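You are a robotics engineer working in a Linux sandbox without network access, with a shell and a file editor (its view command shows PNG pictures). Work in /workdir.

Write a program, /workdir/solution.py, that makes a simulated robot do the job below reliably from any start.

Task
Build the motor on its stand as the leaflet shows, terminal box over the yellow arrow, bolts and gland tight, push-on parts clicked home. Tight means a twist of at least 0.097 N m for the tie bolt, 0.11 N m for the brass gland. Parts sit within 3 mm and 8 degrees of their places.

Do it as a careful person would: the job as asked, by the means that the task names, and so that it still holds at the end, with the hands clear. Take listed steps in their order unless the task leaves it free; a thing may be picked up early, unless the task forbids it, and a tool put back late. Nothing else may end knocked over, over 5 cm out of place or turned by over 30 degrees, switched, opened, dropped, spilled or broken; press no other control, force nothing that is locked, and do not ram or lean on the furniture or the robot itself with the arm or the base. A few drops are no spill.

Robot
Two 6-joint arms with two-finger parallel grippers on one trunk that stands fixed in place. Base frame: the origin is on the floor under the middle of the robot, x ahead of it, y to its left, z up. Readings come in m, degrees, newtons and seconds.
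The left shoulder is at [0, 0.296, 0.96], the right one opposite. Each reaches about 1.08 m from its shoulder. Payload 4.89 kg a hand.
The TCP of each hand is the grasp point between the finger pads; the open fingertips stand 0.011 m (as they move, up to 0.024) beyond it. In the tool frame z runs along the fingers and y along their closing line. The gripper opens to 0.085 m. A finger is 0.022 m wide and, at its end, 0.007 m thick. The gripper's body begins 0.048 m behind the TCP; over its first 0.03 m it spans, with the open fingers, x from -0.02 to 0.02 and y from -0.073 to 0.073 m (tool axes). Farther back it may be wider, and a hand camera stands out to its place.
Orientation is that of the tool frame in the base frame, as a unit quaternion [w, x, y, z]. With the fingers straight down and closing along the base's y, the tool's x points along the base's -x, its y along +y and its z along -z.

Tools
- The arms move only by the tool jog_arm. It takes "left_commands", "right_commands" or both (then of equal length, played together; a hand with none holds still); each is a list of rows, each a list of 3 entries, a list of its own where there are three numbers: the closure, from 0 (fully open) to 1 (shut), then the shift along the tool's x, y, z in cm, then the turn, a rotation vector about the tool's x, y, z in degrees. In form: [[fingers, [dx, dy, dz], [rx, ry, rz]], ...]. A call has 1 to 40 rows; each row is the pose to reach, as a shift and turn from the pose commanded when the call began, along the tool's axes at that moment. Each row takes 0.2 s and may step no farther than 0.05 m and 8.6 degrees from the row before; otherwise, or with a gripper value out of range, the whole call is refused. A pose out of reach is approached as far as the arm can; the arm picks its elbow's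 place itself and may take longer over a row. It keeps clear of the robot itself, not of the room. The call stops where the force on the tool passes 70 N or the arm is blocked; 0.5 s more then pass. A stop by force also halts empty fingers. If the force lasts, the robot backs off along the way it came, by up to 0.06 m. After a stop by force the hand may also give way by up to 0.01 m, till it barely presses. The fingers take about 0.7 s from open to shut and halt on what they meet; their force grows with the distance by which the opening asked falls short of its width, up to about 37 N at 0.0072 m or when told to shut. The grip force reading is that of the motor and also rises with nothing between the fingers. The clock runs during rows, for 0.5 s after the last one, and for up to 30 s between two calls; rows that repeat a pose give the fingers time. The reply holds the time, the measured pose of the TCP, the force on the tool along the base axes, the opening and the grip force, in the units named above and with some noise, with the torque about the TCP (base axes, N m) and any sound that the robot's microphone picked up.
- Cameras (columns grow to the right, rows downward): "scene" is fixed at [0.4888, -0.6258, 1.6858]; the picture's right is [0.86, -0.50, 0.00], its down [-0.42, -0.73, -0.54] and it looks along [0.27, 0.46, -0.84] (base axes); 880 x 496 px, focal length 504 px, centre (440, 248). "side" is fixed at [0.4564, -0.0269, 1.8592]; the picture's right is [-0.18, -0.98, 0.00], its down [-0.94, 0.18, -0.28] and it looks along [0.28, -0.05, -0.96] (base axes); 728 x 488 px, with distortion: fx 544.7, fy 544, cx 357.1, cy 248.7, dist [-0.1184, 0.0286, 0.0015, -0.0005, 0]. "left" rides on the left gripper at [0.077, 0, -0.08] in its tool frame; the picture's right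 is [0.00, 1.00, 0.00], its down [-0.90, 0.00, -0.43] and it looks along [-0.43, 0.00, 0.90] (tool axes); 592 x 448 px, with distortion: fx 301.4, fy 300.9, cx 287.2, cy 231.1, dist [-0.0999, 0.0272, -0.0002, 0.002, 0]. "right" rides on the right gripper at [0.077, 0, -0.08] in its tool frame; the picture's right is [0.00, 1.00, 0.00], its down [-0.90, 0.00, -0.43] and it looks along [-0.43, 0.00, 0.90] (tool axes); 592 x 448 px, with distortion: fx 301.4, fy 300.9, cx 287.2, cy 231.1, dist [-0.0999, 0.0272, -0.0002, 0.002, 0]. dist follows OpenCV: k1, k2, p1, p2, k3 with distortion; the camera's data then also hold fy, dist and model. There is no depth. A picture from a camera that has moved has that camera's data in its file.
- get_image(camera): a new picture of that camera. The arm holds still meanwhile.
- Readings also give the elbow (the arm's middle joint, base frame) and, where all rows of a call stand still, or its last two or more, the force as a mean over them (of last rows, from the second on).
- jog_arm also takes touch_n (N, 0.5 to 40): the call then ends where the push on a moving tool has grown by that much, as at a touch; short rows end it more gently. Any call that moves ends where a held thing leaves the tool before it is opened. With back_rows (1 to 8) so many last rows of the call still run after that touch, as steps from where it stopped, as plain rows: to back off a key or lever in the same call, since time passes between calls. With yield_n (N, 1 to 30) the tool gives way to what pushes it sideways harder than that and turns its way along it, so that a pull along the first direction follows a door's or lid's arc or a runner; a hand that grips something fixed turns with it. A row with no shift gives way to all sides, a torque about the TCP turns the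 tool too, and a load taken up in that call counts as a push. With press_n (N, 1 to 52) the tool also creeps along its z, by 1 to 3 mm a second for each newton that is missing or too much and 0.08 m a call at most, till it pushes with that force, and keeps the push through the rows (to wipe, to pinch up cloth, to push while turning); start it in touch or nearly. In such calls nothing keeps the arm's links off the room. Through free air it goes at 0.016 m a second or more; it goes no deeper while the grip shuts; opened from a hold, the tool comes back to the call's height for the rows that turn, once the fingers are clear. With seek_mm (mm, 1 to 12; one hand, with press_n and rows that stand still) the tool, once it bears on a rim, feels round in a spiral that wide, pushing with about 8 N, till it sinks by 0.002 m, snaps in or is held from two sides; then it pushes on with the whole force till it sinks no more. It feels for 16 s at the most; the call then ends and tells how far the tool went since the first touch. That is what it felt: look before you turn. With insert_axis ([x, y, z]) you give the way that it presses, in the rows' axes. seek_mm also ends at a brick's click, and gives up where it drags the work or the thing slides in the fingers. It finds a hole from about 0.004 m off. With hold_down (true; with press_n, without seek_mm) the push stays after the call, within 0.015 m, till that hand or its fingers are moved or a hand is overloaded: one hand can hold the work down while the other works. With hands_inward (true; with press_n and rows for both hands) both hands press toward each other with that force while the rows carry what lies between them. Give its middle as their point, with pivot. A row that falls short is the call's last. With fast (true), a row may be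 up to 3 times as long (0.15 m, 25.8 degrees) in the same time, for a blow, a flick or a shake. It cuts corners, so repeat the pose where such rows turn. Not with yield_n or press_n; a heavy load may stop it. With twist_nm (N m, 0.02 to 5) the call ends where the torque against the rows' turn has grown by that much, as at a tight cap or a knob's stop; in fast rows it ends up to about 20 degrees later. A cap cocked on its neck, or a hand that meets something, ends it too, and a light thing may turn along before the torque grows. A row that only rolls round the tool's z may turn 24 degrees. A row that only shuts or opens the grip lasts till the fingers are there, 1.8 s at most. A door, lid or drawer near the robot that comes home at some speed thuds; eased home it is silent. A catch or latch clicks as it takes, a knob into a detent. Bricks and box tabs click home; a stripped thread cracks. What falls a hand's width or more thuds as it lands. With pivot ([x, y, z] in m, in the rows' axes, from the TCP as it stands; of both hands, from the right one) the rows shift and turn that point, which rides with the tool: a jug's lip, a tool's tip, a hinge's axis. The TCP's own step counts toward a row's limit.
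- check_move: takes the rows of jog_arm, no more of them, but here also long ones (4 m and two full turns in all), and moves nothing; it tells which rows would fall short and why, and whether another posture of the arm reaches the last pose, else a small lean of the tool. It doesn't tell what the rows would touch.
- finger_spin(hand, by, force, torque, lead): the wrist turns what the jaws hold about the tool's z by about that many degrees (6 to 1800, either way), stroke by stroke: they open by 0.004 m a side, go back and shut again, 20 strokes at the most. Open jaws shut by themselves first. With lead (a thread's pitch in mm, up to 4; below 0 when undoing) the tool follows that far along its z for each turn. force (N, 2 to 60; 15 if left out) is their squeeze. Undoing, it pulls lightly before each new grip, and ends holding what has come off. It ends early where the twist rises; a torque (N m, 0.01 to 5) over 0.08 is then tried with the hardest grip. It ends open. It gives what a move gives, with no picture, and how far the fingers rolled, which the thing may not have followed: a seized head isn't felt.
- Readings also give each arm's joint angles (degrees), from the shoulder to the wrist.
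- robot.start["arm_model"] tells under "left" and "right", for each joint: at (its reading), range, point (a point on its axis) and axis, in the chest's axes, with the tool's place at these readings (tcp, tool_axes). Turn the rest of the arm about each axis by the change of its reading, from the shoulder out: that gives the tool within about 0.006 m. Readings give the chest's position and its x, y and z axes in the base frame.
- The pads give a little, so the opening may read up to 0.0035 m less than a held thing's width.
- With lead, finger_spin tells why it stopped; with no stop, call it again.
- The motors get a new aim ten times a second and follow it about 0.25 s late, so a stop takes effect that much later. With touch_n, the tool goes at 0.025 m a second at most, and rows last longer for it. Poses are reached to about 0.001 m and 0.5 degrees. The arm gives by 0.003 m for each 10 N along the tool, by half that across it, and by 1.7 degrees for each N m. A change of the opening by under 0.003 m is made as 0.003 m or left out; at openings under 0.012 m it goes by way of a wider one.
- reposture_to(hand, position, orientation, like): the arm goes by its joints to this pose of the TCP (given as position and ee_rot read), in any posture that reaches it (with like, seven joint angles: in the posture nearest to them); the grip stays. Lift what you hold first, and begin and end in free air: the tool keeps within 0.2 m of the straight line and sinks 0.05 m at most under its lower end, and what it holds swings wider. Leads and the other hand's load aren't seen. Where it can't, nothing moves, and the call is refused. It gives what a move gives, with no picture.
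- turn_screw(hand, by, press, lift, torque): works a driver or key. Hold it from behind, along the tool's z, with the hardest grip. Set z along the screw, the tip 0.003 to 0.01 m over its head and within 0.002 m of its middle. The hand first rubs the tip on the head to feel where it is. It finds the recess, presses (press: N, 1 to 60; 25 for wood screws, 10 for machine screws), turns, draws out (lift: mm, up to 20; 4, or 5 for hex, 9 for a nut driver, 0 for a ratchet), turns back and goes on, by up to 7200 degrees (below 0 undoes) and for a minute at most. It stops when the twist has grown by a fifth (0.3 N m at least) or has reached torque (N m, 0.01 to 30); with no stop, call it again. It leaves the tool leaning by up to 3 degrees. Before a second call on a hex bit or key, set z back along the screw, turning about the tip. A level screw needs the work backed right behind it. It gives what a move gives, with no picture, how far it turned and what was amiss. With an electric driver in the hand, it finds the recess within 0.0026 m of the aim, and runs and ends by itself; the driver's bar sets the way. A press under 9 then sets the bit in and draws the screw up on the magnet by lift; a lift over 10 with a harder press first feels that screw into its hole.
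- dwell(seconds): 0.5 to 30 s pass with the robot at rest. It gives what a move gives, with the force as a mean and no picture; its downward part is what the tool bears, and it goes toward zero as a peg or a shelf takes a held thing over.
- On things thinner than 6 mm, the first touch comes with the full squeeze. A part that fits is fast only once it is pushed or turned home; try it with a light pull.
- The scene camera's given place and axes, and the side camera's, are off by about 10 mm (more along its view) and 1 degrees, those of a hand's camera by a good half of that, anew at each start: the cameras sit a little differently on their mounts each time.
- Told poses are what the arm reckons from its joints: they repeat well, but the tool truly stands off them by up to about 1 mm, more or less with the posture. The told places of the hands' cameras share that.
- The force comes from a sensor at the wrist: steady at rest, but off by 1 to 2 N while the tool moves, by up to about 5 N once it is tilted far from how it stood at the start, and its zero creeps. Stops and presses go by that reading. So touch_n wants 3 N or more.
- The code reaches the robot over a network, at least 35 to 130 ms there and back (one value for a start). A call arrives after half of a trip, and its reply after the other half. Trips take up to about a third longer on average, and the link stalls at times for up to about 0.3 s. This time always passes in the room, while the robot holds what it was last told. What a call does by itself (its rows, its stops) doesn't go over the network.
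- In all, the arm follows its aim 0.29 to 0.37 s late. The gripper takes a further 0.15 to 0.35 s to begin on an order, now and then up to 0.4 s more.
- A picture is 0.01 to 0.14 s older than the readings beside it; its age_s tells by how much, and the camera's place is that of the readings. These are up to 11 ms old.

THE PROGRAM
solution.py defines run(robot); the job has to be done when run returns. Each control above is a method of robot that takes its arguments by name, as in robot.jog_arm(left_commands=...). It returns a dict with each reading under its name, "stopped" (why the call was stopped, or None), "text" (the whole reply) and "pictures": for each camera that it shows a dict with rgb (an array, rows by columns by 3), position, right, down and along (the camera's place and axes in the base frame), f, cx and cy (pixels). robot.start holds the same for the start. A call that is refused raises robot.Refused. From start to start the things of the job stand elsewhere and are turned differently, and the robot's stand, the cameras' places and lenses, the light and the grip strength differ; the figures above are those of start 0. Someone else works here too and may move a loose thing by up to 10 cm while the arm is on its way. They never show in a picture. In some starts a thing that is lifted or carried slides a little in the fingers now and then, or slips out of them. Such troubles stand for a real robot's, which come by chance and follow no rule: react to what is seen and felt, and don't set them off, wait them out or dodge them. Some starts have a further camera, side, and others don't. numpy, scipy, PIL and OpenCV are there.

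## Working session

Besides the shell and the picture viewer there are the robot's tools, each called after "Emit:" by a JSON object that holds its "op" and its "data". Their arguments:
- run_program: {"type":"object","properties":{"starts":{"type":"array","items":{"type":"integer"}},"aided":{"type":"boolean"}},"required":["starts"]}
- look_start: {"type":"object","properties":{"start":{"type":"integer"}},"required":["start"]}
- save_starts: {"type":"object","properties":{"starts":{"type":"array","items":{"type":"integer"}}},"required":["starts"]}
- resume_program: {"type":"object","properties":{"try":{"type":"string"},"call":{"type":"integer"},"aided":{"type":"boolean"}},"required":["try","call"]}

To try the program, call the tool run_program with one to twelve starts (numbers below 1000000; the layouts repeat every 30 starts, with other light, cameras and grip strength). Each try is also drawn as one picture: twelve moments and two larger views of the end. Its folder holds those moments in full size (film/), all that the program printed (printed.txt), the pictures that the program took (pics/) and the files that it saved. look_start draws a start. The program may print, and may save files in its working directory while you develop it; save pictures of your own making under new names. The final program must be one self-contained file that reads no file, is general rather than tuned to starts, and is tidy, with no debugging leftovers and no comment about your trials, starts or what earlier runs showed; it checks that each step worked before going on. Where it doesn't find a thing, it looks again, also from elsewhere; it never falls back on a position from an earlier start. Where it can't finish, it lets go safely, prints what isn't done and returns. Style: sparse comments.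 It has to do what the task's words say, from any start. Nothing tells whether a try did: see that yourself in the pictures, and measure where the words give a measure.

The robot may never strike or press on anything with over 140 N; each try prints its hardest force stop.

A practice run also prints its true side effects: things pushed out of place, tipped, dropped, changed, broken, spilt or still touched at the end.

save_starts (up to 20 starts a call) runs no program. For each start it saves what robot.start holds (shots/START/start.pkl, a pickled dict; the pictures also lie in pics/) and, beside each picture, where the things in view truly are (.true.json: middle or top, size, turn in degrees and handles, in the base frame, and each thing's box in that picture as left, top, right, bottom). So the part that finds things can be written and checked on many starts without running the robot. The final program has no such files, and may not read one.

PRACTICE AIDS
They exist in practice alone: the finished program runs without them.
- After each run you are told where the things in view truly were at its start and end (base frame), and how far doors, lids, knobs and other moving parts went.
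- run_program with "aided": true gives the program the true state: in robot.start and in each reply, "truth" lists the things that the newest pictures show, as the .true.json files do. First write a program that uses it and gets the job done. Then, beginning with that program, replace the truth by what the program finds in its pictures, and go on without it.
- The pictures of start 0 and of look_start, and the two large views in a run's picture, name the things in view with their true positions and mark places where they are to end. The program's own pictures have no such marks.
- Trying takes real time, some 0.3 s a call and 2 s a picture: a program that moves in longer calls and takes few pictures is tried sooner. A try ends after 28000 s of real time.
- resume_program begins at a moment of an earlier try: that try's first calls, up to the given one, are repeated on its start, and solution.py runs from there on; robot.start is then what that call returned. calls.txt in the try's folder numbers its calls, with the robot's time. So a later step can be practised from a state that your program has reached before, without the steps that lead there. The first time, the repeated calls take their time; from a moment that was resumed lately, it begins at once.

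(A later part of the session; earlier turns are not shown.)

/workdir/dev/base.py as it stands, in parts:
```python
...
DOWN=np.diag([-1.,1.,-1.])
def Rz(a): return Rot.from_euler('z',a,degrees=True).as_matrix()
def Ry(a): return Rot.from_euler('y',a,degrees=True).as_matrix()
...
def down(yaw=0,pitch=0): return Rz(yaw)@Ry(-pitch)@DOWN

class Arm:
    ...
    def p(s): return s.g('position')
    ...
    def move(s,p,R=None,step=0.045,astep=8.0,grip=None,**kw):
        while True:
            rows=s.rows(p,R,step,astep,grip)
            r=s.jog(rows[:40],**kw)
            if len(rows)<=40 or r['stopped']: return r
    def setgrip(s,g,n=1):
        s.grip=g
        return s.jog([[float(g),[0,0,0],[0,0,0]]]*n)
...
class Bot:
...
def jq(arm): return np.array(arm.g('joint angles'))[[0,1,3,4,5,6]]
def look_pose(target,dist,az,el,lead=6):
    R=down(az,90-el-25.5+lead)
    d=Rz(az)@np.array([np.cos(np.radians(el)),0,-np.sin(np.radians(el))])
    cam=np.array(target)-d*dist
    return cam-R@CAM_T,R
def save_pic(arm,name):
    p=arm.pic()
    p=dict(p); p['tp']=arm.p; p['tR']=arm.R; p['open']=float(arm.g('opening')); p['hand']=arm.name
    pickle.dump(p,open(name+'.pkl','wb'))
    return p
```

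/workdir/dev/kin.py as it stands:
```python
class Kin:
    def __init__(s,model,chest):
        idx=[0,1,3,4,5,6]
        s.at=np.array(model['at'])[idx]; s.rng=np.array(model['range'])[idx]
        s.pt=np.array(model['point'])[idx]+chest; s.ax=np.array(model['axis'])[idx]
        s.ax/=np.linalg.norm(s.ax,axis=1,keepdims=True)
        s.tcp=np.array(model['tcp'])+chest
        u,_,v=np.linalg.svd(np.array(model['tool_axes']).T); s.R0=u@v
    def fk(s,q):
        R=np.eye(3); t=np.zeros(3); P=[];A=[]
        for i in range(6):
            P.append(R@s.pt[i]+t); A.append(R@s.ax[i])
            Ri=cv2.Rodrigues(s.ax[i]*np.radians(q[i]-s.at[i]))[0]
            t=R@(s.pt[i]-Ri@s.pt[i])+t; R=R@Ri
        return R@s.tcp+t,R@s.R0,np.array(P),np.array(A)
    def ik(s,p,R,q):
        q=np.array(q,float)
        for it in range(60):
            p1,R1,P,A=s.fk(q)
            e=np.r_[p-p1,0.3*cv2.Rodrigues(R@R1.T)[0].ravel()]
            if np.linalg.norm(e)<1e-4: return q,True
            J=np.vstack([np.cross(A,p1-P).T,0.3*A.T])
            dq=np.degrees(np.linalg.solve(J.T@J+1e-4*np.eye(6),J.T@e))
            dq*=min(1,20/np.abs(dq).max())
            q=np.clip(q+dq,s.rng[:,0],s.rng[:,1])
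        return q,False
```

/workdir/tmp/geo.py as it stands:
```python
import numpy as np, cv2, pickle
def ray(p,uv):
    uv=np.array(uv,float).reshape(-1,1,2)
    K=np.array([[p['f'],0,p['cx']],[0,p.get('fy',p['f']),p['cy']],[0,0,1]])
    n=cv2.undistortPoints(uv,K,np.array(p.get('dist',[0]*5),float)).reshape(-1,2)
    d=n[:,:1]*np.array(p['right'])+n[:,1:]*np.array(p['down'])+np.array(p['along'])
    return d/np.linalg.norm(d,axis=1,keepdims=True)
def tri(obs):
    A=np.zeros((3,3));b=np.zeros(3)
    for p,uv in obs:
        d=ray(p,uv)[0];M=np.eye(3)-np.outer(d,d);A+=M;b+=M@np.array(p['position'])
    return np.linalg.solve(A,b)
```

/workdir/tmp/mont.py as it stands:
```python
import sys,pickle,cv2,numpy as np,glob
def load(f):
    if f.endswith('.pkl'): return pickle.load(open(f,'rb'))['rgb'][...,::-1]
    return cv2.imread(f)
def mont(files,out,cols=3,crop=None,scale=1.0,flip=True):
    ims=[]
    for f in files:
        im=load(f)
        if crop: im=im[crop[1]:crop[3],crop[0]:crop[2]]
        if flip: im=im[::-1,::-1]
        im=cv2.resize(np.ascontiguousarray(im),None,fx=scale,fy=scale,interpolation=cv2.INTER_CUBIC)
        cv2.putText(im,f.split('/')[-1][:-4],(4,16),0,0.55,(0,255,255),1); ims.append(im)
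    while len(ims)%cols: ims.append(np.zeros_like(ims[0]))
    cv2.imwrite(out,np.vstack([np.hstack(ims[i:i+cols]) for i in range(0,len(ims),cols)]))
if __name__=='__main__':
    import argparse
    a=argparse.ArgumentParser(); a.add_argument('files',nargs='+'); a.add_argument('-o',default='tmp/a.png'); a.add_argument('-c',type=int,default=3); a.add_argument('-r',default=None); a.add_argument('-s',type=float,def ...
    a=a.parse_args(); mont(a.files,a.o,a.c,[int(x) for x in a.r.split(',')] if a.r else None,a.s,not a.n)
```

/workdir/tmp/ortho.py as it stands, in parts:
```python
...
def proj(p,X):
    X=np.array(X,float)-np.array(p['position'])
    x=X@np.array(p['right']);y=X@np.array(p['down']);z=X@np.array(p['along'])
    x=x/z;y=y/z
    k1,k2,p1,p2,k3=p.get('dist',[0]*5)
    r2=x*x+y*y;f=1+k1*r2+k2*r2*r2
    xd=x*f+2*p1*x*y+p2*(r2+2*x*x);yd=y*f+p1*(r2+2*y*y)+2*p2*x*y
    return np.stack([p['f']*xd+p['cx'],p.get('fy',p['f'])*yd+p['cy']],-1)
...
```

View /workdir/tmp/a.png

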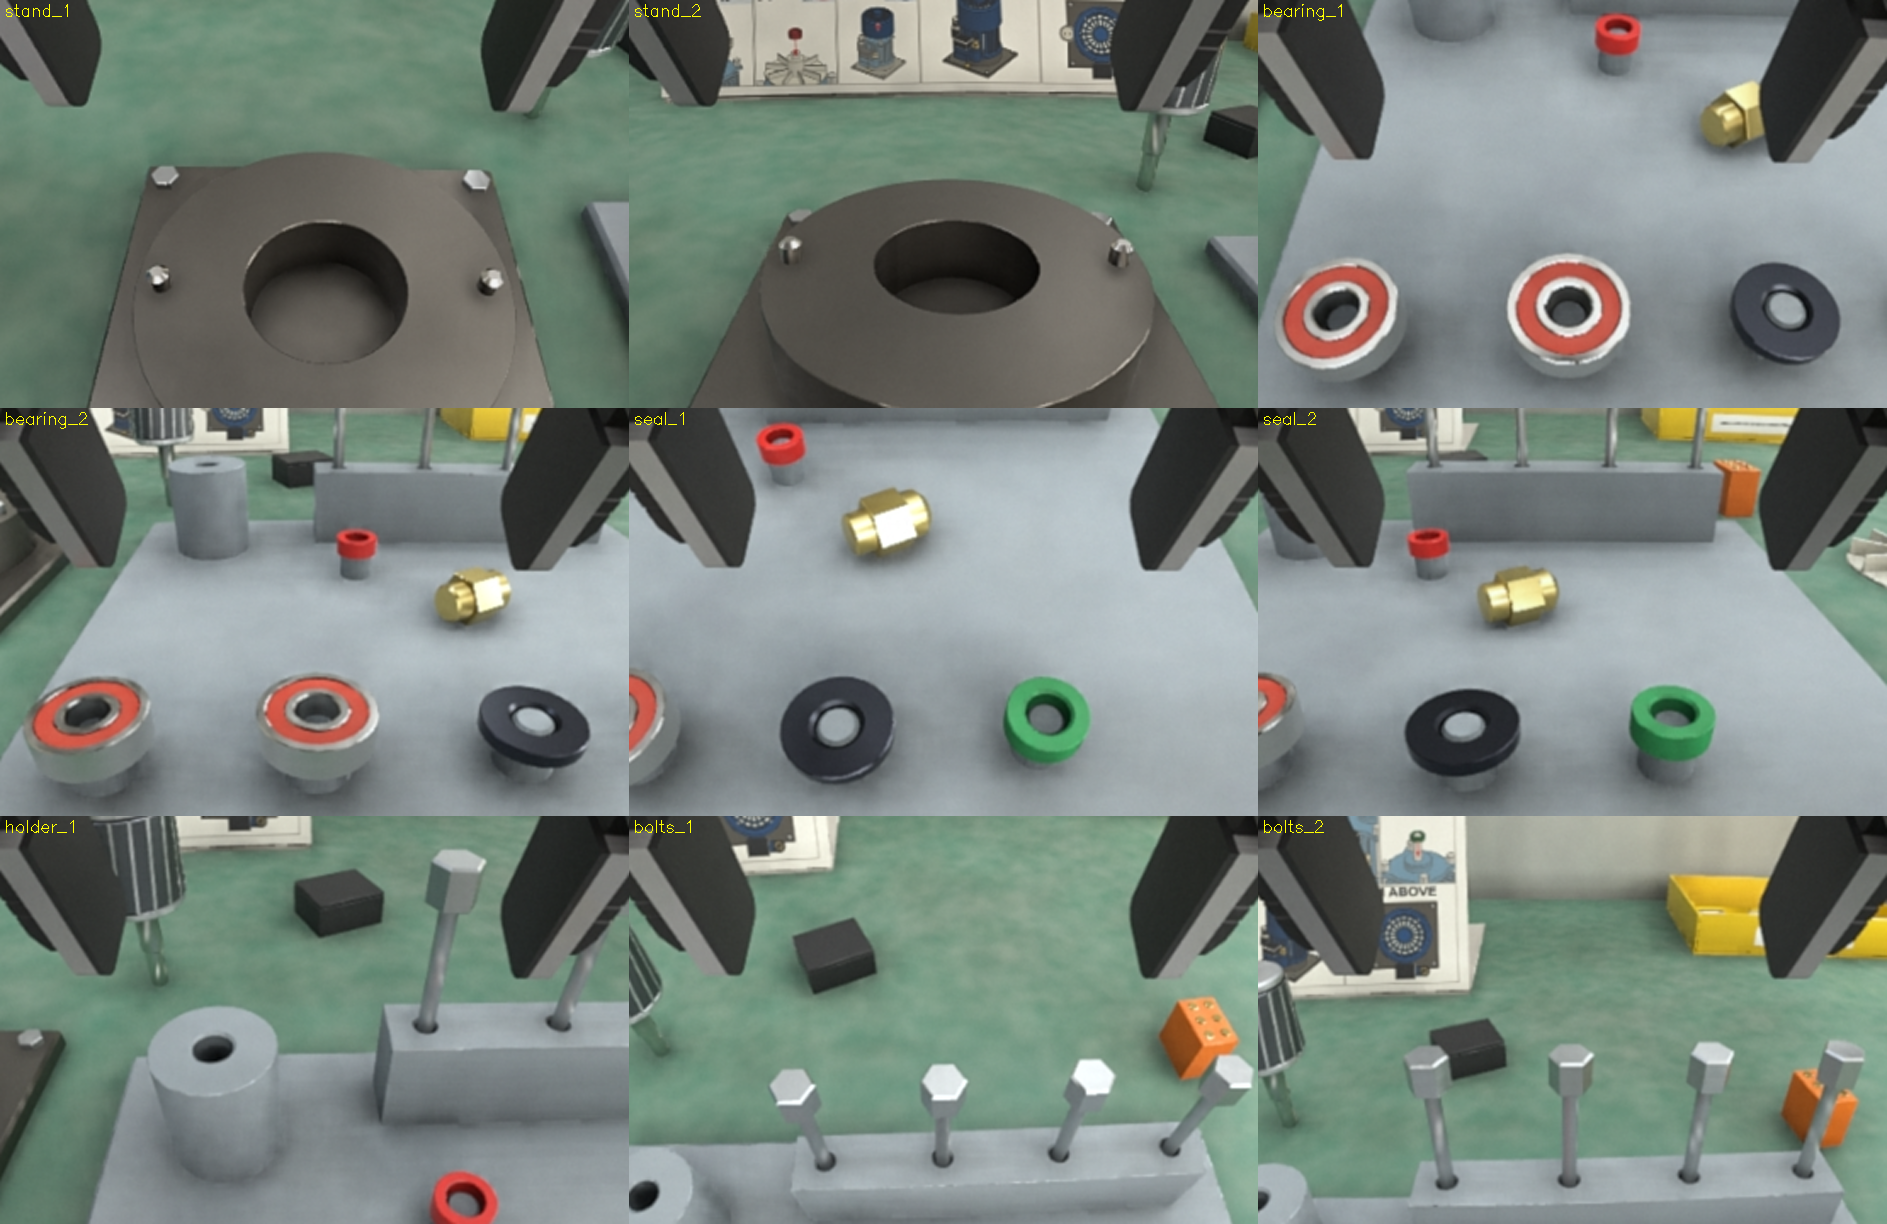

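View /workdir/tmp/b.png

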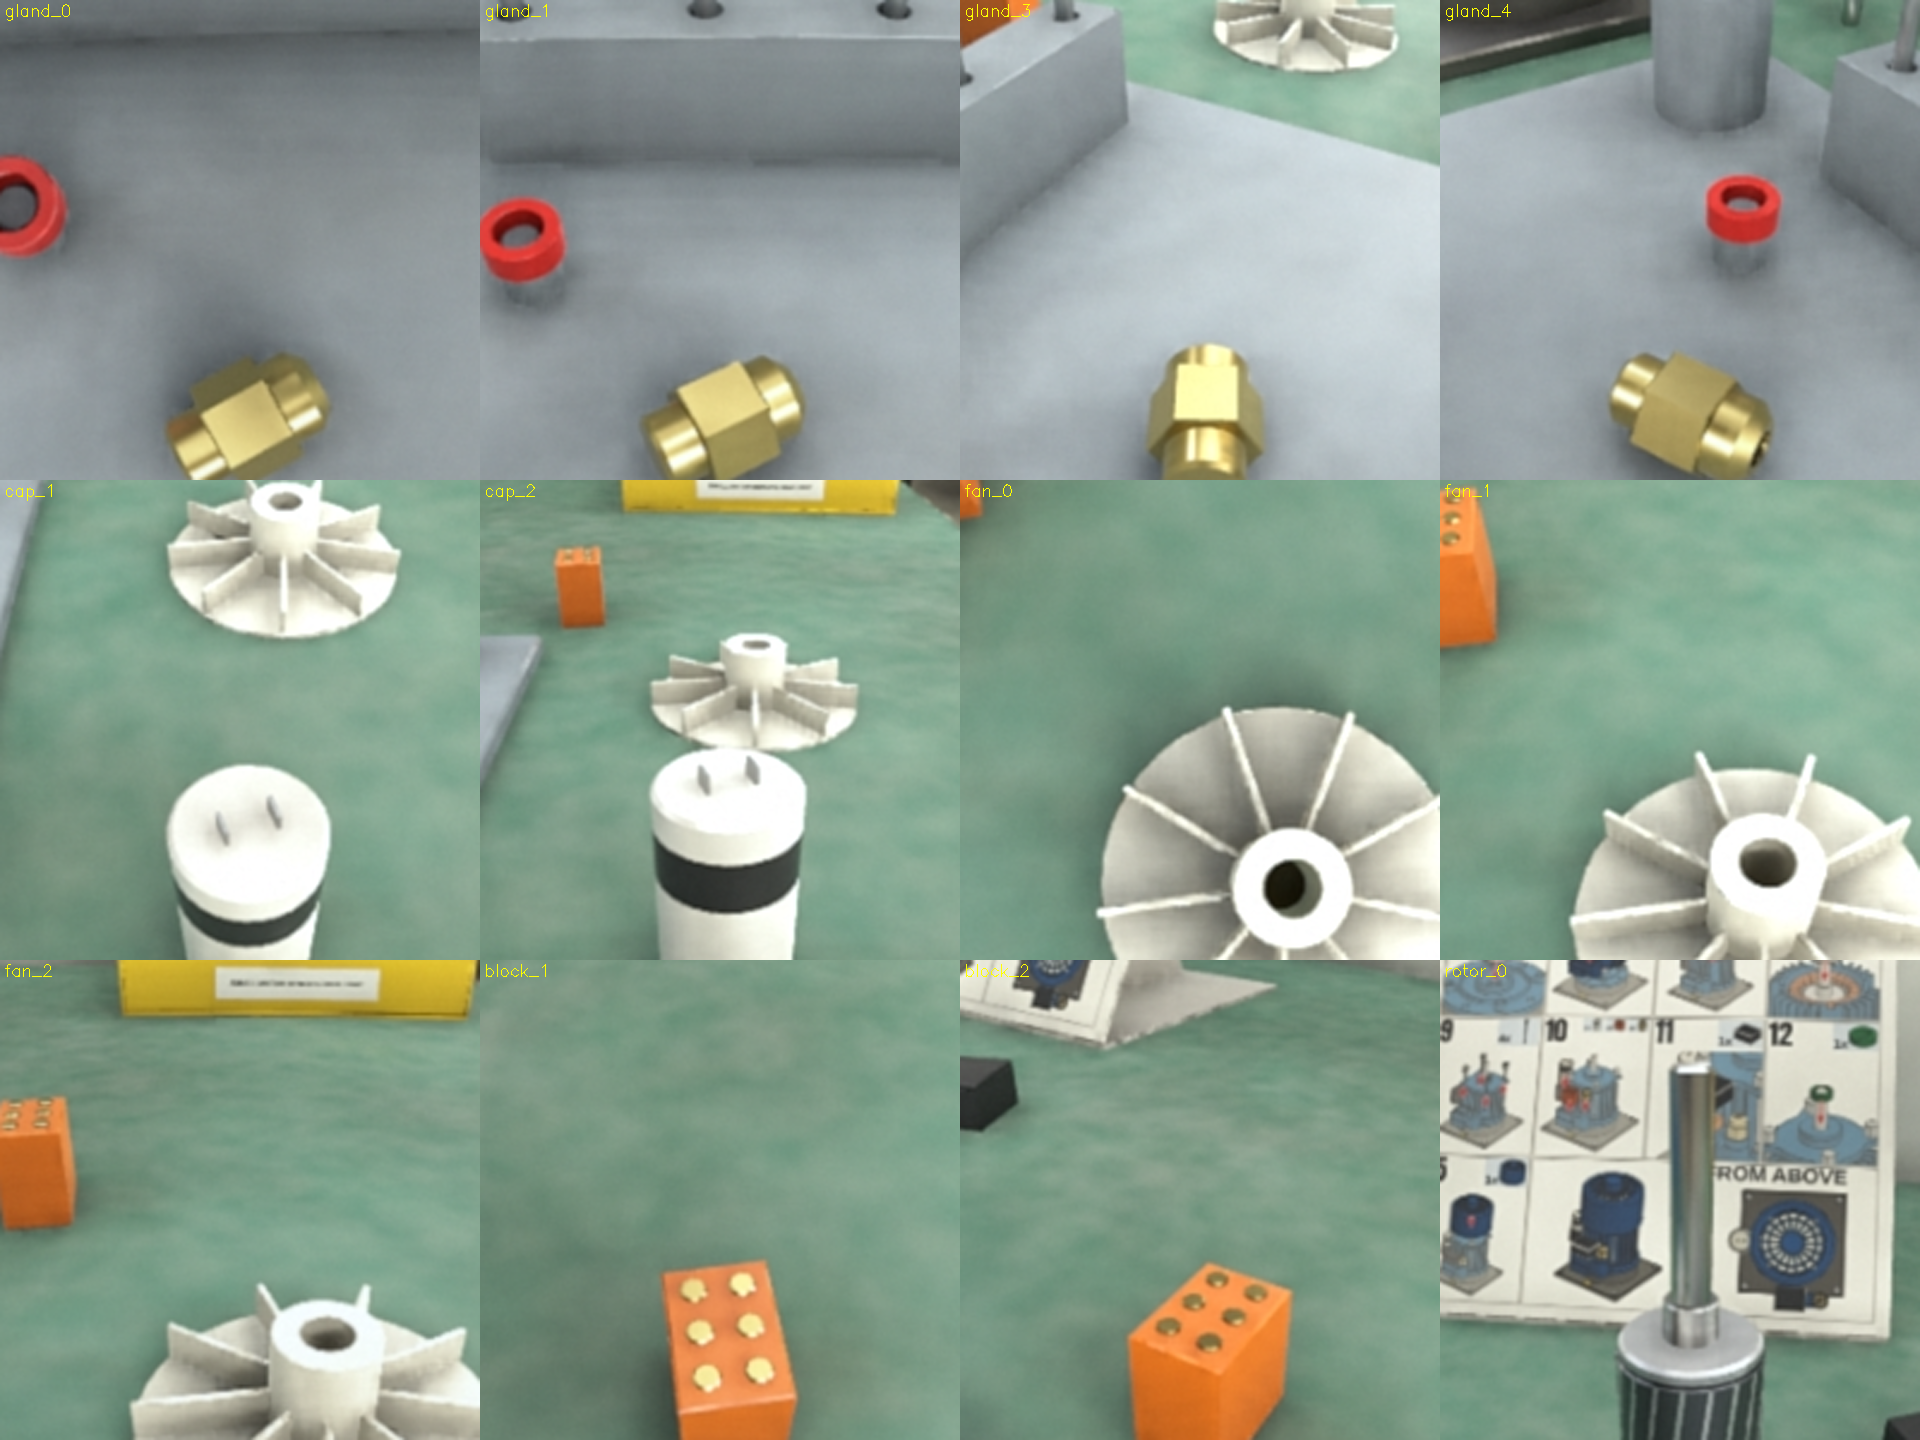

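```bash
cd /workdir; cat > tmp/cal.py <<'E'
import sys,glob,pickle,time
import numpy as np,cv2
from scipy.optimize import least_squares
from scipy.spatial.transform import Rotation as Rot
np.set_printoptions(precision=4,suppress=True,linewidth=150)
def camRT(p):
    R=np.array([p['right'],p['down'],p['along']]).T
    u,_,v=np.linalg.svd(R); return u@v,np.array(p['position'])
def KD(p): return np.array([[p['f'],0,p['cx']],[0,p['fy'],p['cy']],[0,0,1]]),np.array(p['dist'],float)
def feats(p):
    g=cv2.cvtColor(p['rgb'],cv2.COLOR_RGB2GRAY)
    kp,de=cv2.SIFT_create(contrastThreshold=0.015,enable_precise_upscale=True).detectAndCompute(g,None)
    uv=np.array([k.pt for k in kp]).reshape(-1,1,2)
    n=cv2.undistortPoints(uv,*KD(p)).reshape(-1,2)
    de=np.sqrt(de/de.sum(1,keepdims=True))
    return uv.reshape(-1,2),np.c_[n,np.ones(len(n))],de
def calib(P):
    F=[feats(p) for p in P]; C=[camRT(p) for p in P]
    I=[];J=[];A=[];B=[]
    bf=cv2.BFMatcher()
    for i in range(len(P)):
        for j in range(i):
            if np.linalg.norm(C[i][1]-C[j][1])<0.02: continue
            for m,n in bf.knnMatch(F[i][2],F[j][2],k=2):
                if m.distance<0.75*n.distance and np.linalg.norm(F[i][0][m.queryIdx]-F[j][0][m.trainIdx])>4:
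                    I.append(i);J.append(j);A.append(F[i][1][m.queryIdx]);B.append(F[j][1][m.trainIdx])
    I,J,A,B=map(np.array,(I,J,A,B))
    Rs=np.array([c[0] for c in C]);ts=np.array([c[1] for c in C])
    def res(x,k):
        R=Rs@Rot.from_rotvec(x[3:]).as_matrix(); t=ts+Rs@x[:3]
        a=np.einsum('nij,nj->ni',R[I[k]],A[k]);b=np.einsum('nij,nj->ni',R[J[k]],B[k]);d=t[I[k]]-t[J[k]]
        na=np.cross(d,b);nb=np.cross(d,a)
        la=np.einsum('nij,ni->nj',R[I[k]],na)[:,:2];lb=np.einsum('nij,ni->nj',R[J[k]],nb)[:,:2]
        return 301*(a*na).sum(1)/np.sqrt((la**2).sum(1)+(lb**2).sum(1))
    x=np.zeros(6);al=np.arange(len(I))
    for gate,fs in((15,3),(5,1),(2,0.4)):
        k=al[np.abs(res(x,al))<gate]
        s=least_squares(res,x,args=(k,),loss='cauchy',f_scale=fs,x_scale=0.001);x=s.x
    r=res(x,k);cov=np.linalg.inv(s.jac.T@s.jac)*0.3**2
    print(len(I),len(k),'med',np.median(np.abs(r)),x[:3]*1000,np.degrees(x[3:]),'sd',np.sqrt(np.diag(cov))*[1000,1000,1000,57,57,57])
    return x
if __name__=='__main__':
    out={}
    allP=[pickle.load(open(f,'rb')) for f in sorted(glob.glob(sys.argv[1]+'/*.pkl'))]
    for h in('left','right'):
        P=[p for p in allP if p['hand']==h]
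        if len(P)<3: continue
        t=time.time();out[h]=calib(P);print(h,len(P),time.time()-t)
        calib(P[::2]);calib(P[1::2])
    pickle.dump(out,open(sys.argv[1]+'/cal.pk','wb'))
E
python3 tmp/cal.py runs/004_start20
```

```text
5708 1978 med 0.20374027438099956 [-3.5565 -4.9555  6.7654] [-0.4495 -0.3663 -0.6746] sd [0.0775 0.1496 0.1027 0.0097 0.0116 0.0071]
left 22 5.519046306610107
1256 460 med 0.16483519484010237 [-3.7625 -5.49    6.8781] [-0.4432 -0.3235 -0.6787] sd [0.229  0.4778 0.3809 0.0207 0.0237 0.0136]
1363 457 med 0.22200534714935036 [-3.4441 -5.1533  6.9399] [-0.4302 -0.4016 -0.6422] sd [0.1514 0.1449 0.1229 0.0203 0.0248 0.0183]
9474 3510 med 0.24407450147394918 [1.2147 6.827  3.8911] [ 0.1831 -0.079  -0.3972] sd [0.0502 0.0825 0.0664 0.0116 0.0092 0.0049]
right 31 8.918275833129883
2681 1238 med 0.20544224440794773 [1.4165 6.228  4.4982] [ 0.2099 -0.1097 -0.4132] sd [0.082  0.1673 0.1187 0.017  0.0153 0.0074]
1902 547 med 0.3498268293389446 [0.307  5.6547 5.1427] [ 0.2001 -0.0606 -0.3204] sd [0.1465 0.2888 0.2931 0.0306 0.0257 0.0146]
```

```bash
cd /workdir; cat > tmp/meas.py <<'E'
import sys,glob,pickle
sys.path.insert(0,'tmp')
from cal import *
from ortho import proj
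from geo import ray,tri
def loadp(run,name):
    p=dict(pickle.load(open(f'{run}/{name}.pkl','rb')))
    x=pickle.load(open(run+'/cal.pk','rb'))[p['hand']]
    R,t=camRT(p); t=t+R@x[:3]; R=R@Rot.from_rotvec(x[3:]).as_matrix()
    p['position']=t;p['right'],p['down'],p['along']=R.T
    return p
def plane_img(p,o,eu,ev,ur,vr,res,grid=10):
    us=np.arange(ur[0],ur[1],res);vs=np.arange(vr[1],vr[0],-res)
    U,V=np.meshgrid(us,vs)
    X=np.array(o)+(U[...,None]*np.array(eu)+V[...,None]*np.array(ev))/1000
    uv=proj(p,X).astype(np.float32)
    im=cv2.remap(p['rgb'],uv[...,0],uv[...,1],cv2.INTER_CUBIC)[...,::-1]
    im=(255*(im/255.)**0.75).astype(np.uint8).copy()
    for u in range(int(np.ceil(ur[0]/grid))*grid,int(ur[1])+1,grid):
        for v in range(int(np.ceil(vr[0]/grid))*grid,int(vr[1])+1,grid):
            cv2.drawMarker(im,(round((u-ur[0])/res),round((vr[1]-v)/res)),(0,255,255) if u and v else (0,0,255),0,5)
        cv2.putText(im,str(u),(round((u-ur[0])/res)-8,im.shape[0]-3),0,0.33,(255,255,255))
    for v in range(int(np.ceil(vr[0]/grid))*grid,int(vr[1])+1,grid):
        cv2.putText(im,str(v),(0,round((vr[1]-v)/res)+3),0,0.33,(255,255,255))
    return im
def top(p,c,yaw,z,half,res,grid=10):
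    a=np.radians(yaw)
    return plane_img(p,[c[0],c[1],0.725+z/1000],[np.cos(a),np.sin(a),0],[-np.sin(a),np.cos(a),0],(-half,half),(-half,half),res,grid)
def side(p,c,half,zr,res,grid=10):
    d=np.array(c[:2])-p['position'][:2];d/=np.linalg.norm(d)
    return plane_img(p,[c[0],c[1],0.725],[d[1],-d[0],0],[0,0,1],(-half,half),zr,res,grid)
def sheet(ims,cols,out):
    h=max(i.shape[0] for i in ims);w=max(i.shape[1] for i in ims)
    ims=[np.pad(i,((0,h-i.shape[0]),(0,w-i.shape[1]),(0,0))) for i in ims]
    while len(ims)%cols: ims.append(np.zeros_like(ims[0]))
    cv2.imwrite(out,np.vstack([np.hstack(ims[i:i+cols]) for i in range(0,len(ims),cols)]))
E
cat > tmp/m1.py <<'E'
exec(open('tmp/meas.py').read())
L=lambda n:loadp('runs/004_start20',n)
f=(0.698,0.207);s=(0.691,0.425)
sheet([top(L('flange_0'),f,166,8,65,0.2),top(L('flange_1'),f,166,20,65,0.2),side(L('flange_2'),f,65,(-50,60),0.2),
top(L('shield_0'),s,-133,12,65,0.2),top(L('shield_1'),s,-133,26,65,0.2),side(L('shield_2'),s,65,(-50,60),0.2)],3,'tmp/a.png')
E
python3 tmp/m1.py
```

```text
(no output)
```

View /workdir/tmp/a.png

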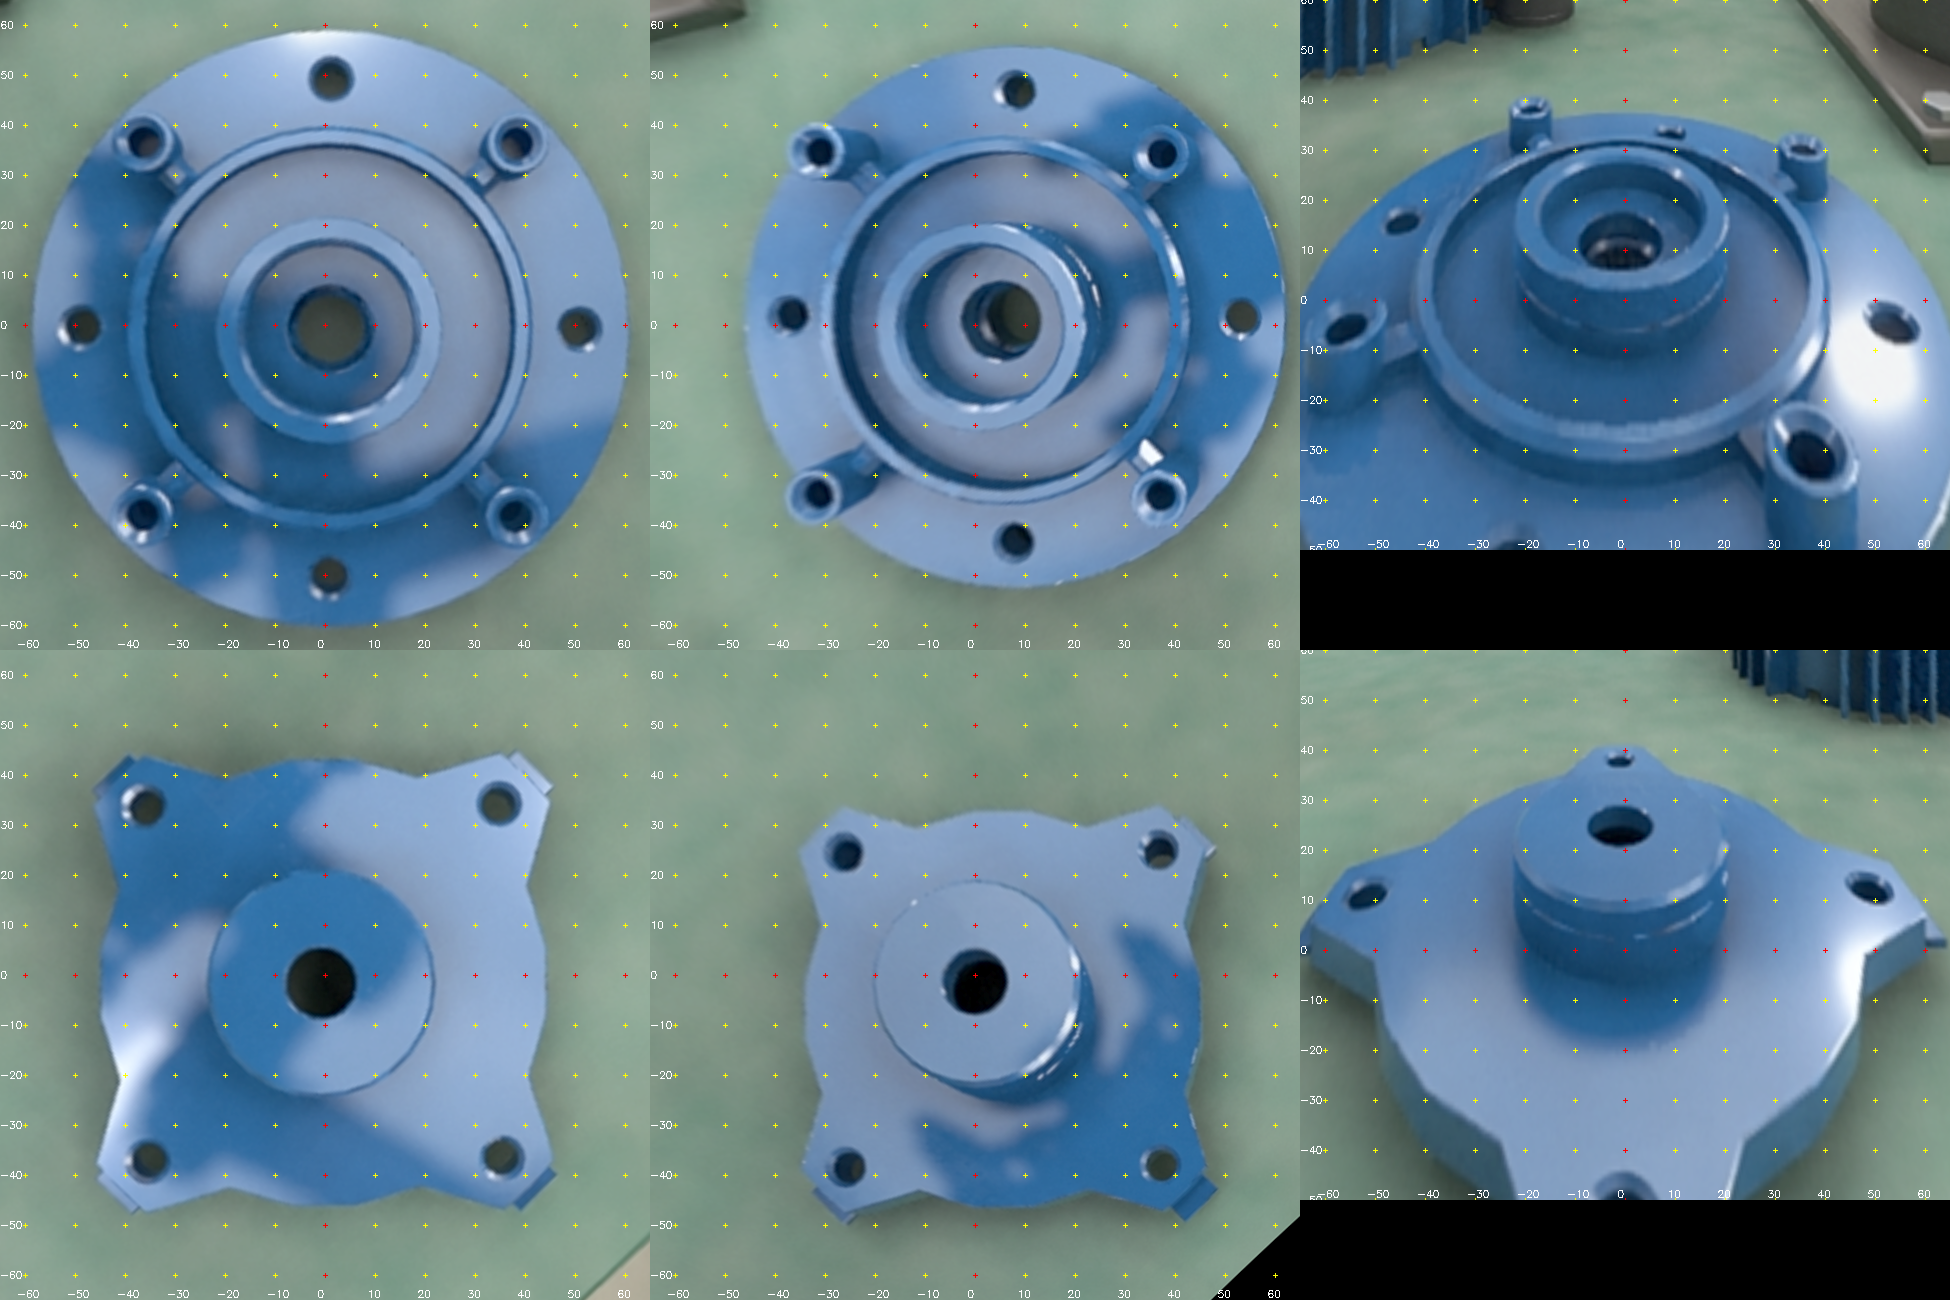

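```bash
cd /workdir; cat > tmp/m1.py <<'E'
exec(open('tmp/meas.py').read())
L=lambda n:loadp('runs/004_start20',n)
a=np.radians(95);Rm=np.array([[np.cos(a),-np.sin(a)],[np.sin(a),np.cos(a)]])
c=np.array([0.87,0.307])+Rm@[0.0165,0.020]
print(c)
st=(0.835,0.06)
sheet([top(L('stator_1'),c,95,80,100,0.3),top(L('stator_5'),c,95,80,100,0.3),top(L('stator_5'),c,95,48,100,0.3),
top(L('stator_3'),c,95,48,100,0.3),top(L('stator_1'),c,95,30,100,0.3),top(L('stator_2'),c,95,30,100,0.3)],3,'tmp/a.png')
E
python3 tmp/m1.py
```

```text
[0.8486 0.3217]
```

View /workdir/tmp/a.png

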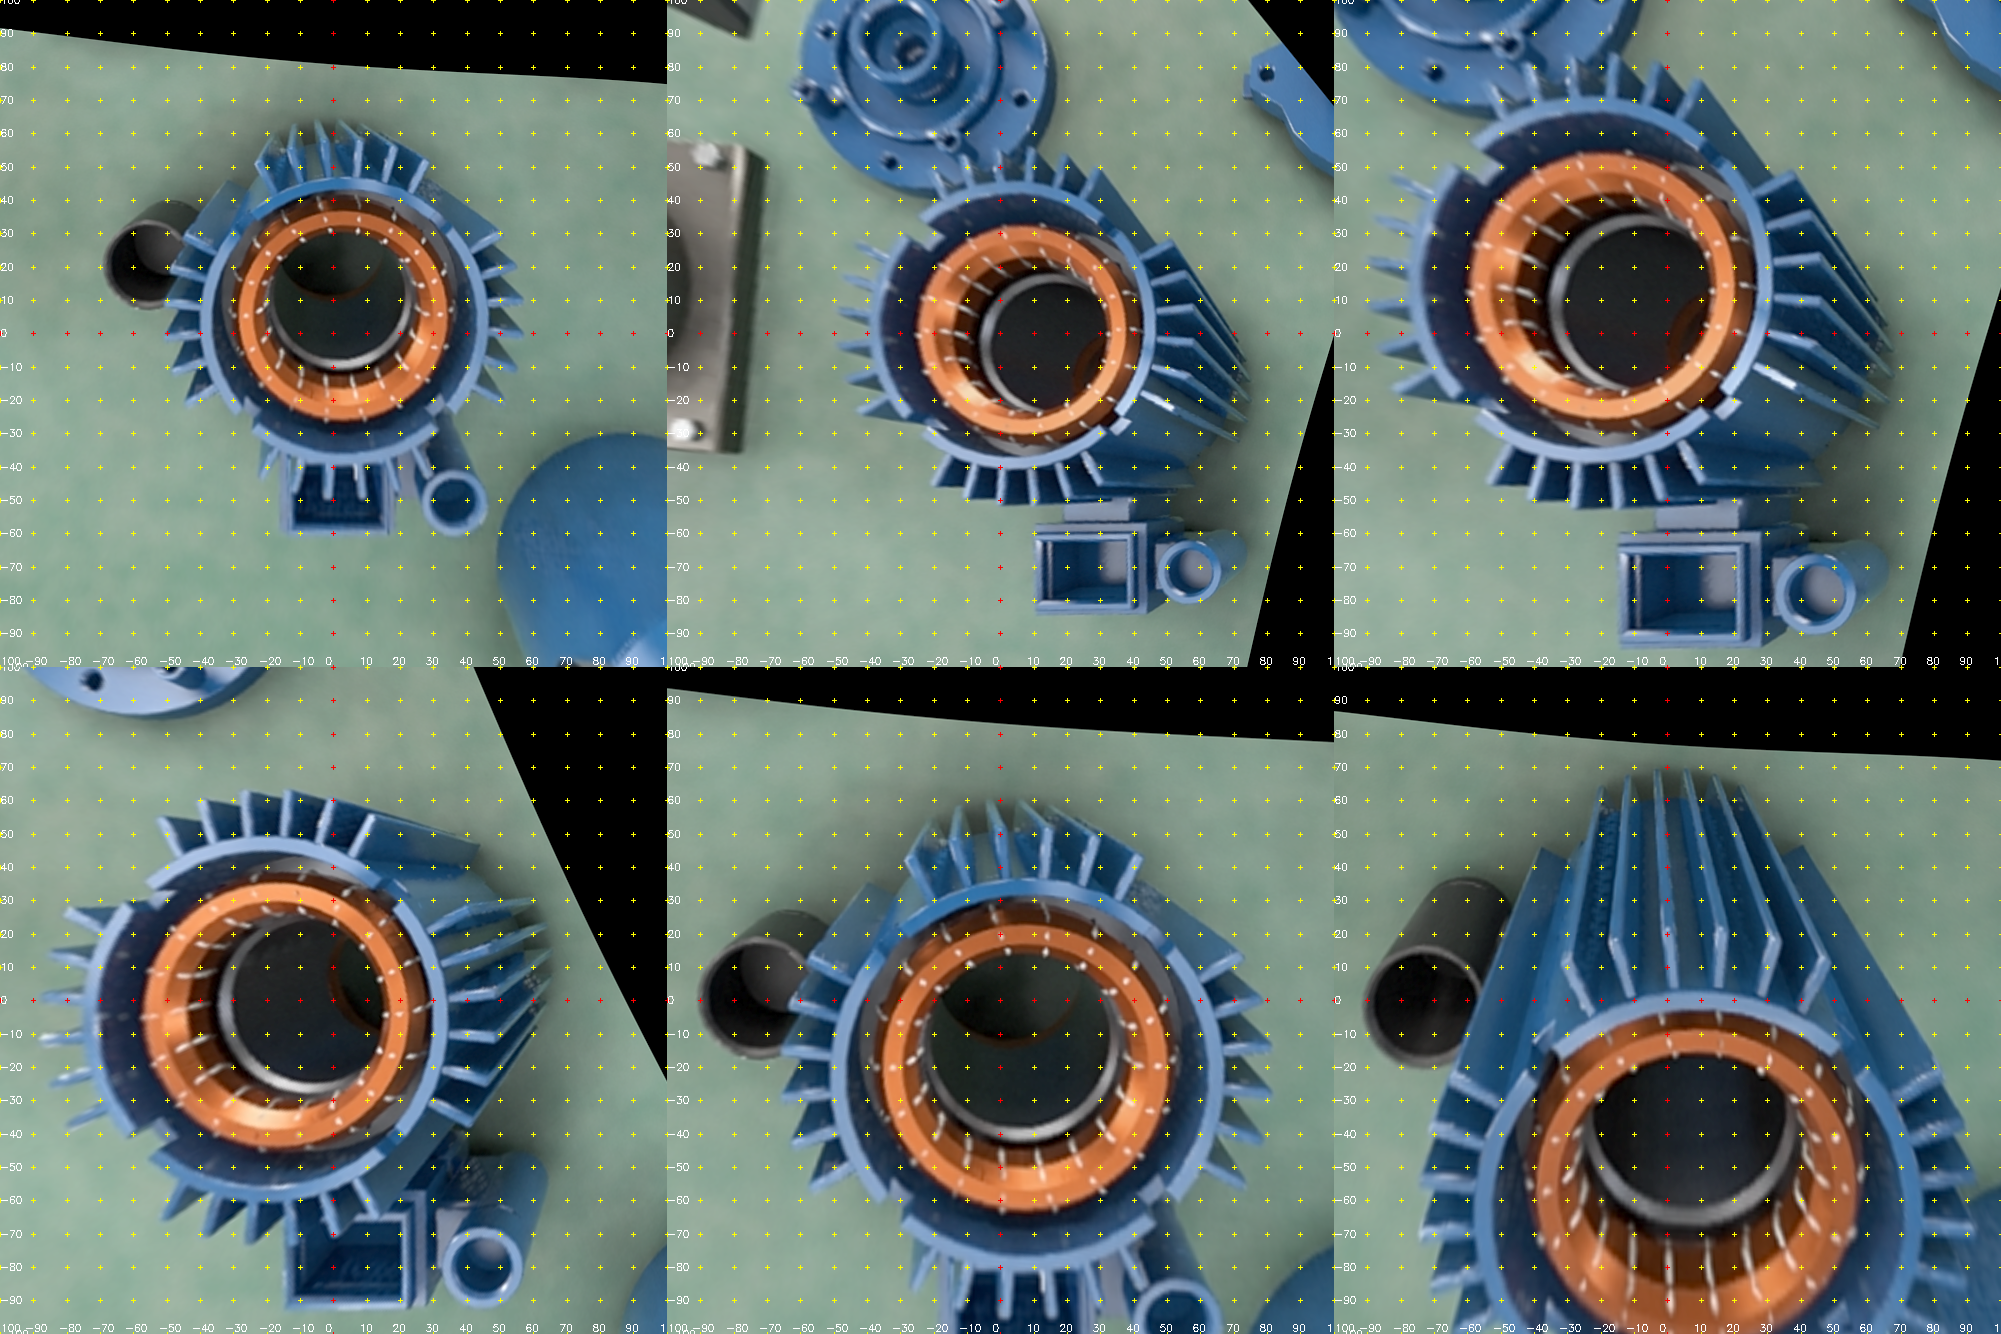

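```bash
cd /workdir; cat > dev/e3.py <<'E'
def run(robot):
    b=Bot(robot); L=b.L; Rr=b.Rr
    ch=np.array(robot.start['chest position'])
    K={a:Kin(robot.start['arm_model'][a.name],ch) for a in (L,Rr)}
    T={}
    for t in robot.start['truth']: T.setdefault(t['name'],[]).append(t)
    def tour(arm,name,target,views,safe=1.0):
        for i,(dist,az,el) in enumerate(views):
            p,R=look_pose(target,dist,az,el)
            q,ok=K[arm].ik(p,R,jq(arm))
            if not ok: print('skip',name,i); continue
            if i==0:
                arm.move([*arm.p[:2],safe]); arm.move([*p[:2],safe],R)
            else:
                arm.move((arm.p+p)/2+[0,0,0.04],Rot.from_matrix([arm.R,R]).mean().as_matrix())
            r=arm.move(p,R)
            if r['stopped'] or np.linalg.norm(arm.p-p)>0.003: print(name,i,r['stopped'],arm.p-p)
            arm.setgrip(0.)
            save_pic(arm,f'{name}_{i}')
    Rr.move([0.5,-0.55,1.05])
    c=lambda n,i=0:np.array(T[n][i]['centre'])
    V=lambda d:[(d,0,80),(d,0,60),(d,0,38),(d,-70,50),(d,70,50)]
    tour(L,'flange',c('motor flange'),V(0.17))
    tour(L,'stand',[0.82,0.1,0.745],[(0.2,-20,70),(0.2,0,45),(0.2,-70,50),(0.2,60,50)])
    tour(L,'stator',c('stator frame'),[(0.2,-20,65),(0.2,40,35),(0.2,-10,30),(0.2,70,45)])
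    tour(L,'cowl',[0.9,0.44,0.77],[(0.2,0,70),(0.2,0,50),(0.2,0,25),(0.2,-50,45)])
    L.move([*L.p[:2],1.05]); L.move([0.65,0.4,0.95],down())
    for g in (0,0.25,0.5,0.65,0.8,0.9,1.0):
        L.setgrip(g); L.setgrip(g); print(g,L.g('opening'),L.g('grip_force')); save_pic(L,f'fingL_{int(g*100)}')
    L.setgrip(0)
    tour(Rr,'rotor',c('small rotor'),V(0.18))
    tour(Rr,'cap',c('motor capacitor'),[(0.16,0,60),(0.16,0,30),(0.16,60,45)])
    tour(Rr,'tray',[0.77,-0.16,0.75],[(0.3,0,70),(0.3,60,55),(0.3,-60,55)])
    Rr.move([*Rr.p[:2],1.0]);Rr.move([0.6,-0.4,1.0],down())
    L.move([0.62,0.05,0.95],down(90))
    for yaw in (90,0):
        L.move([0.62,0.05,0.95],down(yaw))
        for g in (0,0.6,1):
            L.setgrip(g)
            for k,(az,el) in enumerate(((90,5),(65,10))):
                p,R=look_pose([0.62,0.05,1.0],0.27,az,el,0)
                r=Rr.move(p,R); Rr.setgrip(0); print(r['stopped'],Rr.p-p)
                pp=save_pic(Rr,f'grip_{yaw}_{int(g*100)}_{k}'); print(yaw,g,L.p,L.g('opening'))
    Rr.move([0.6,-0.4,1.0],down()); L.move([0.7,0.3,1.1],down(0))
    c0=np.array([1.12,0,0.727]); up=np.array([0.437,0,0.9]); n=np.array([-0.9,0,0.437])
    R=Rz(-15)@Ry(-75)@Rz(170)@DOWN
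    L.move([0.7,0.3,1.1],down(-90));L.move([0.7,0.3,1.1],Rz(-15)@Rz(-170)@DOWN)
    R=Rz(-15)@Ry(-75)@Rz(-170)@DOWN
    L.move([0.9,0.28,0.95],R)
    for i,(x,y,z) in enumerate(((1.09,0.28,0.9),(1.08,0.16,0.9),(1.06,0.06,0.9))):
        r=L.move([x,y,z],R,touch_n=5); print(L.p,r['stopped']); L.setgrip(0); save_pic(L,f'leaf_{i}')
E
cat dev/base.py dev/kin.py dev/e3.py > solution.py
```

```text
(no output)
```

Emit:
{"op": "run_program", "data": {"starts": [13], "aided": true}}

```text
start 13: the program ran to its end; ended at 244 s after 205 calls; force stops 0; side effects: none; picture: runs/005_start13/film.png
truly, at the start (base frame, m): motor flange middle [0.701, 0.248, 0.735], turned 109.0 degrees; stator frame middle [0.926, 0.236, 0.765], turned 120.0 degrees; rear shield middle [0.693, 0.462, 0.738], turned 76.0 degrees; small rotor middle [0.702, -0.278, 0.757], turned -93.0 degrees; sealed bearing middle [0.658, -0.057, 0.752], turned -91.0 degrees; sealed bearing middle [0.657, -0.117, 0.752], turned -91.0 degrees; preload washer middle [0.656, -0.177, 0.749], turned -91.0 degrees; shaft seal middle [0.656, -0.232, 0.751], turned -91.0 degrees; motor capacitor middle [0.766, -0.228, 0.763], turned -66.0 degrees; terminal block middle [0.917, -0.063, 0.742], turned -155.0 degrees; tie bolt middle [0.842, -0.139, 0.784], turned -91.0 degrees; tie bolt middle [0.841, -0.187, 0.784], turned -91.0 degrees; tie bolt middle [0.841, -0.235, 0.784], turned -91.0 degrees; tie bolt middle [0.84, -0.283, 0.784], turned -91.0 degrees; brass gland middle [0.723, -0.124, 0.745], turned 30.0 degrees; terminal box lid middle [1.08, -0.241, 0.736], turned -64.0 degrees
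truly, at the end (base frame, m): motor flange middle [0.701, 0.248, 0.735], turned 109.0 degrees; stator frame middle [0.927, 0.234, 0.765], turned 123.0 degrees; rear shield middle [0.693, 0.462, 0.738], turned 76.0 degrees; small rotor middle [0.702, -0.278, 0.757], turned -93.0 degrees; sealed bearing middle [0.658, -0.057, 0.752], turned -91.0 degrees; sealed bearing middle [0.657, -0.117, 0.752], turned -91.0 degrees; preload washer middle [0.656, -0.177, 0.749], turned -91.0 degrees; shaft seal middle [0.656, -0.232, 0.751], turned -91.0 degrees; motor capacitor middle [0.766, -0.228, 0.763], turned -66.0 degrees; terminal block middle [0.917, -0.063, 0.742], turned -155.0 degrees; tie bolt middle [0.842, -0.139, 0.784], turned -91.0 degrees; tie bolt middle [0.841, -0.187, 0.784], turned -91.0 degrees; tie bolt middle [0.841, -0.235, 0.784], turned -91.0 degrees; tie bolt middle [0.84, -0.283, 0.784], turned -91.0 degrees; brass gland middle [0.723, -0.124, 0.745], turned 30.0 degrees; terminal box lid middle [1.08, -0.241, 0.736], turned -64.0 degrees
0 0.0851 0.0
0.25 0.0644 0.0
0.5 0.0424 0.1
0.65 0.0304 0.0
0.8 0.0173 0.1
0.9 0.0087 0.0
1.0 0.0 30.7
None [ 0.     -0.0003  0.0008]
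90 0 [0.62   0.0508 0.9503] 0.0851
None [-0.     -0.0002  0.0002]
90 0 [0.6201 0.0506 0.9501] 0.0851
None [-0.0005 -0.0003 -0.0001]
90 0.6 [0.6202 0.0506 0.9501] 0.0344
None [ 0.0004  0.     -0.    ]
90 0.6 [0.6201 0.0505 0.9502] 0.0344
None [-0.0002  0.0002 -0.0004]
90 1 [0.62   0.0505 0.9501] 0.0
None [ 0.0002 -0.0002 -0.0003]
90 1 [0.62   0.0505 0.9502] 0.0
None [-0.0002 -0.     -0.0001]
0 0 [0.6205 0.0501 0.9498] 0.0847
None [0.0008 0.0005 0.0002]
0 0 [0.6204 0.05   0.9499] 0.0847
None [-0.0007 -0.0004  0.    ]
0 0.6 [0.6205 0.0501 0.9498] 0.0344
None [-0.0002 -0.0004  0.0001]
0 0.6 [0.6203 0.0499 0.9499] 0.0344
None [0.0002 0.0001 0.0002]
0 1 [0.6203 0.0499 0.9498] 0.0
None [ 0.0003 -0.0005 -0.0001]
0 1 [0.6203 0.0499 0.9499] 0.0
[0.7753 0.2906 1.0575] None
[1.0804 0.1601 0.8996] None
[1.0594 0.0606 0.9001] None
```

```bash
cd /workdir; R=$(ls -d runs/*start13|tail -1); echo $R; python3 tmp/mont.py $R/leaf_*.pkl -s 1.1 -n -o tmp/a.png;  python3 tmp/mont.py $R/grip_90_{0,60,100}_0.pkl $R/grip_0_0_0.pkl $R/fingL_{0,65}.pkl -o tmp/b.png
```

```text
runs/005_start13
```

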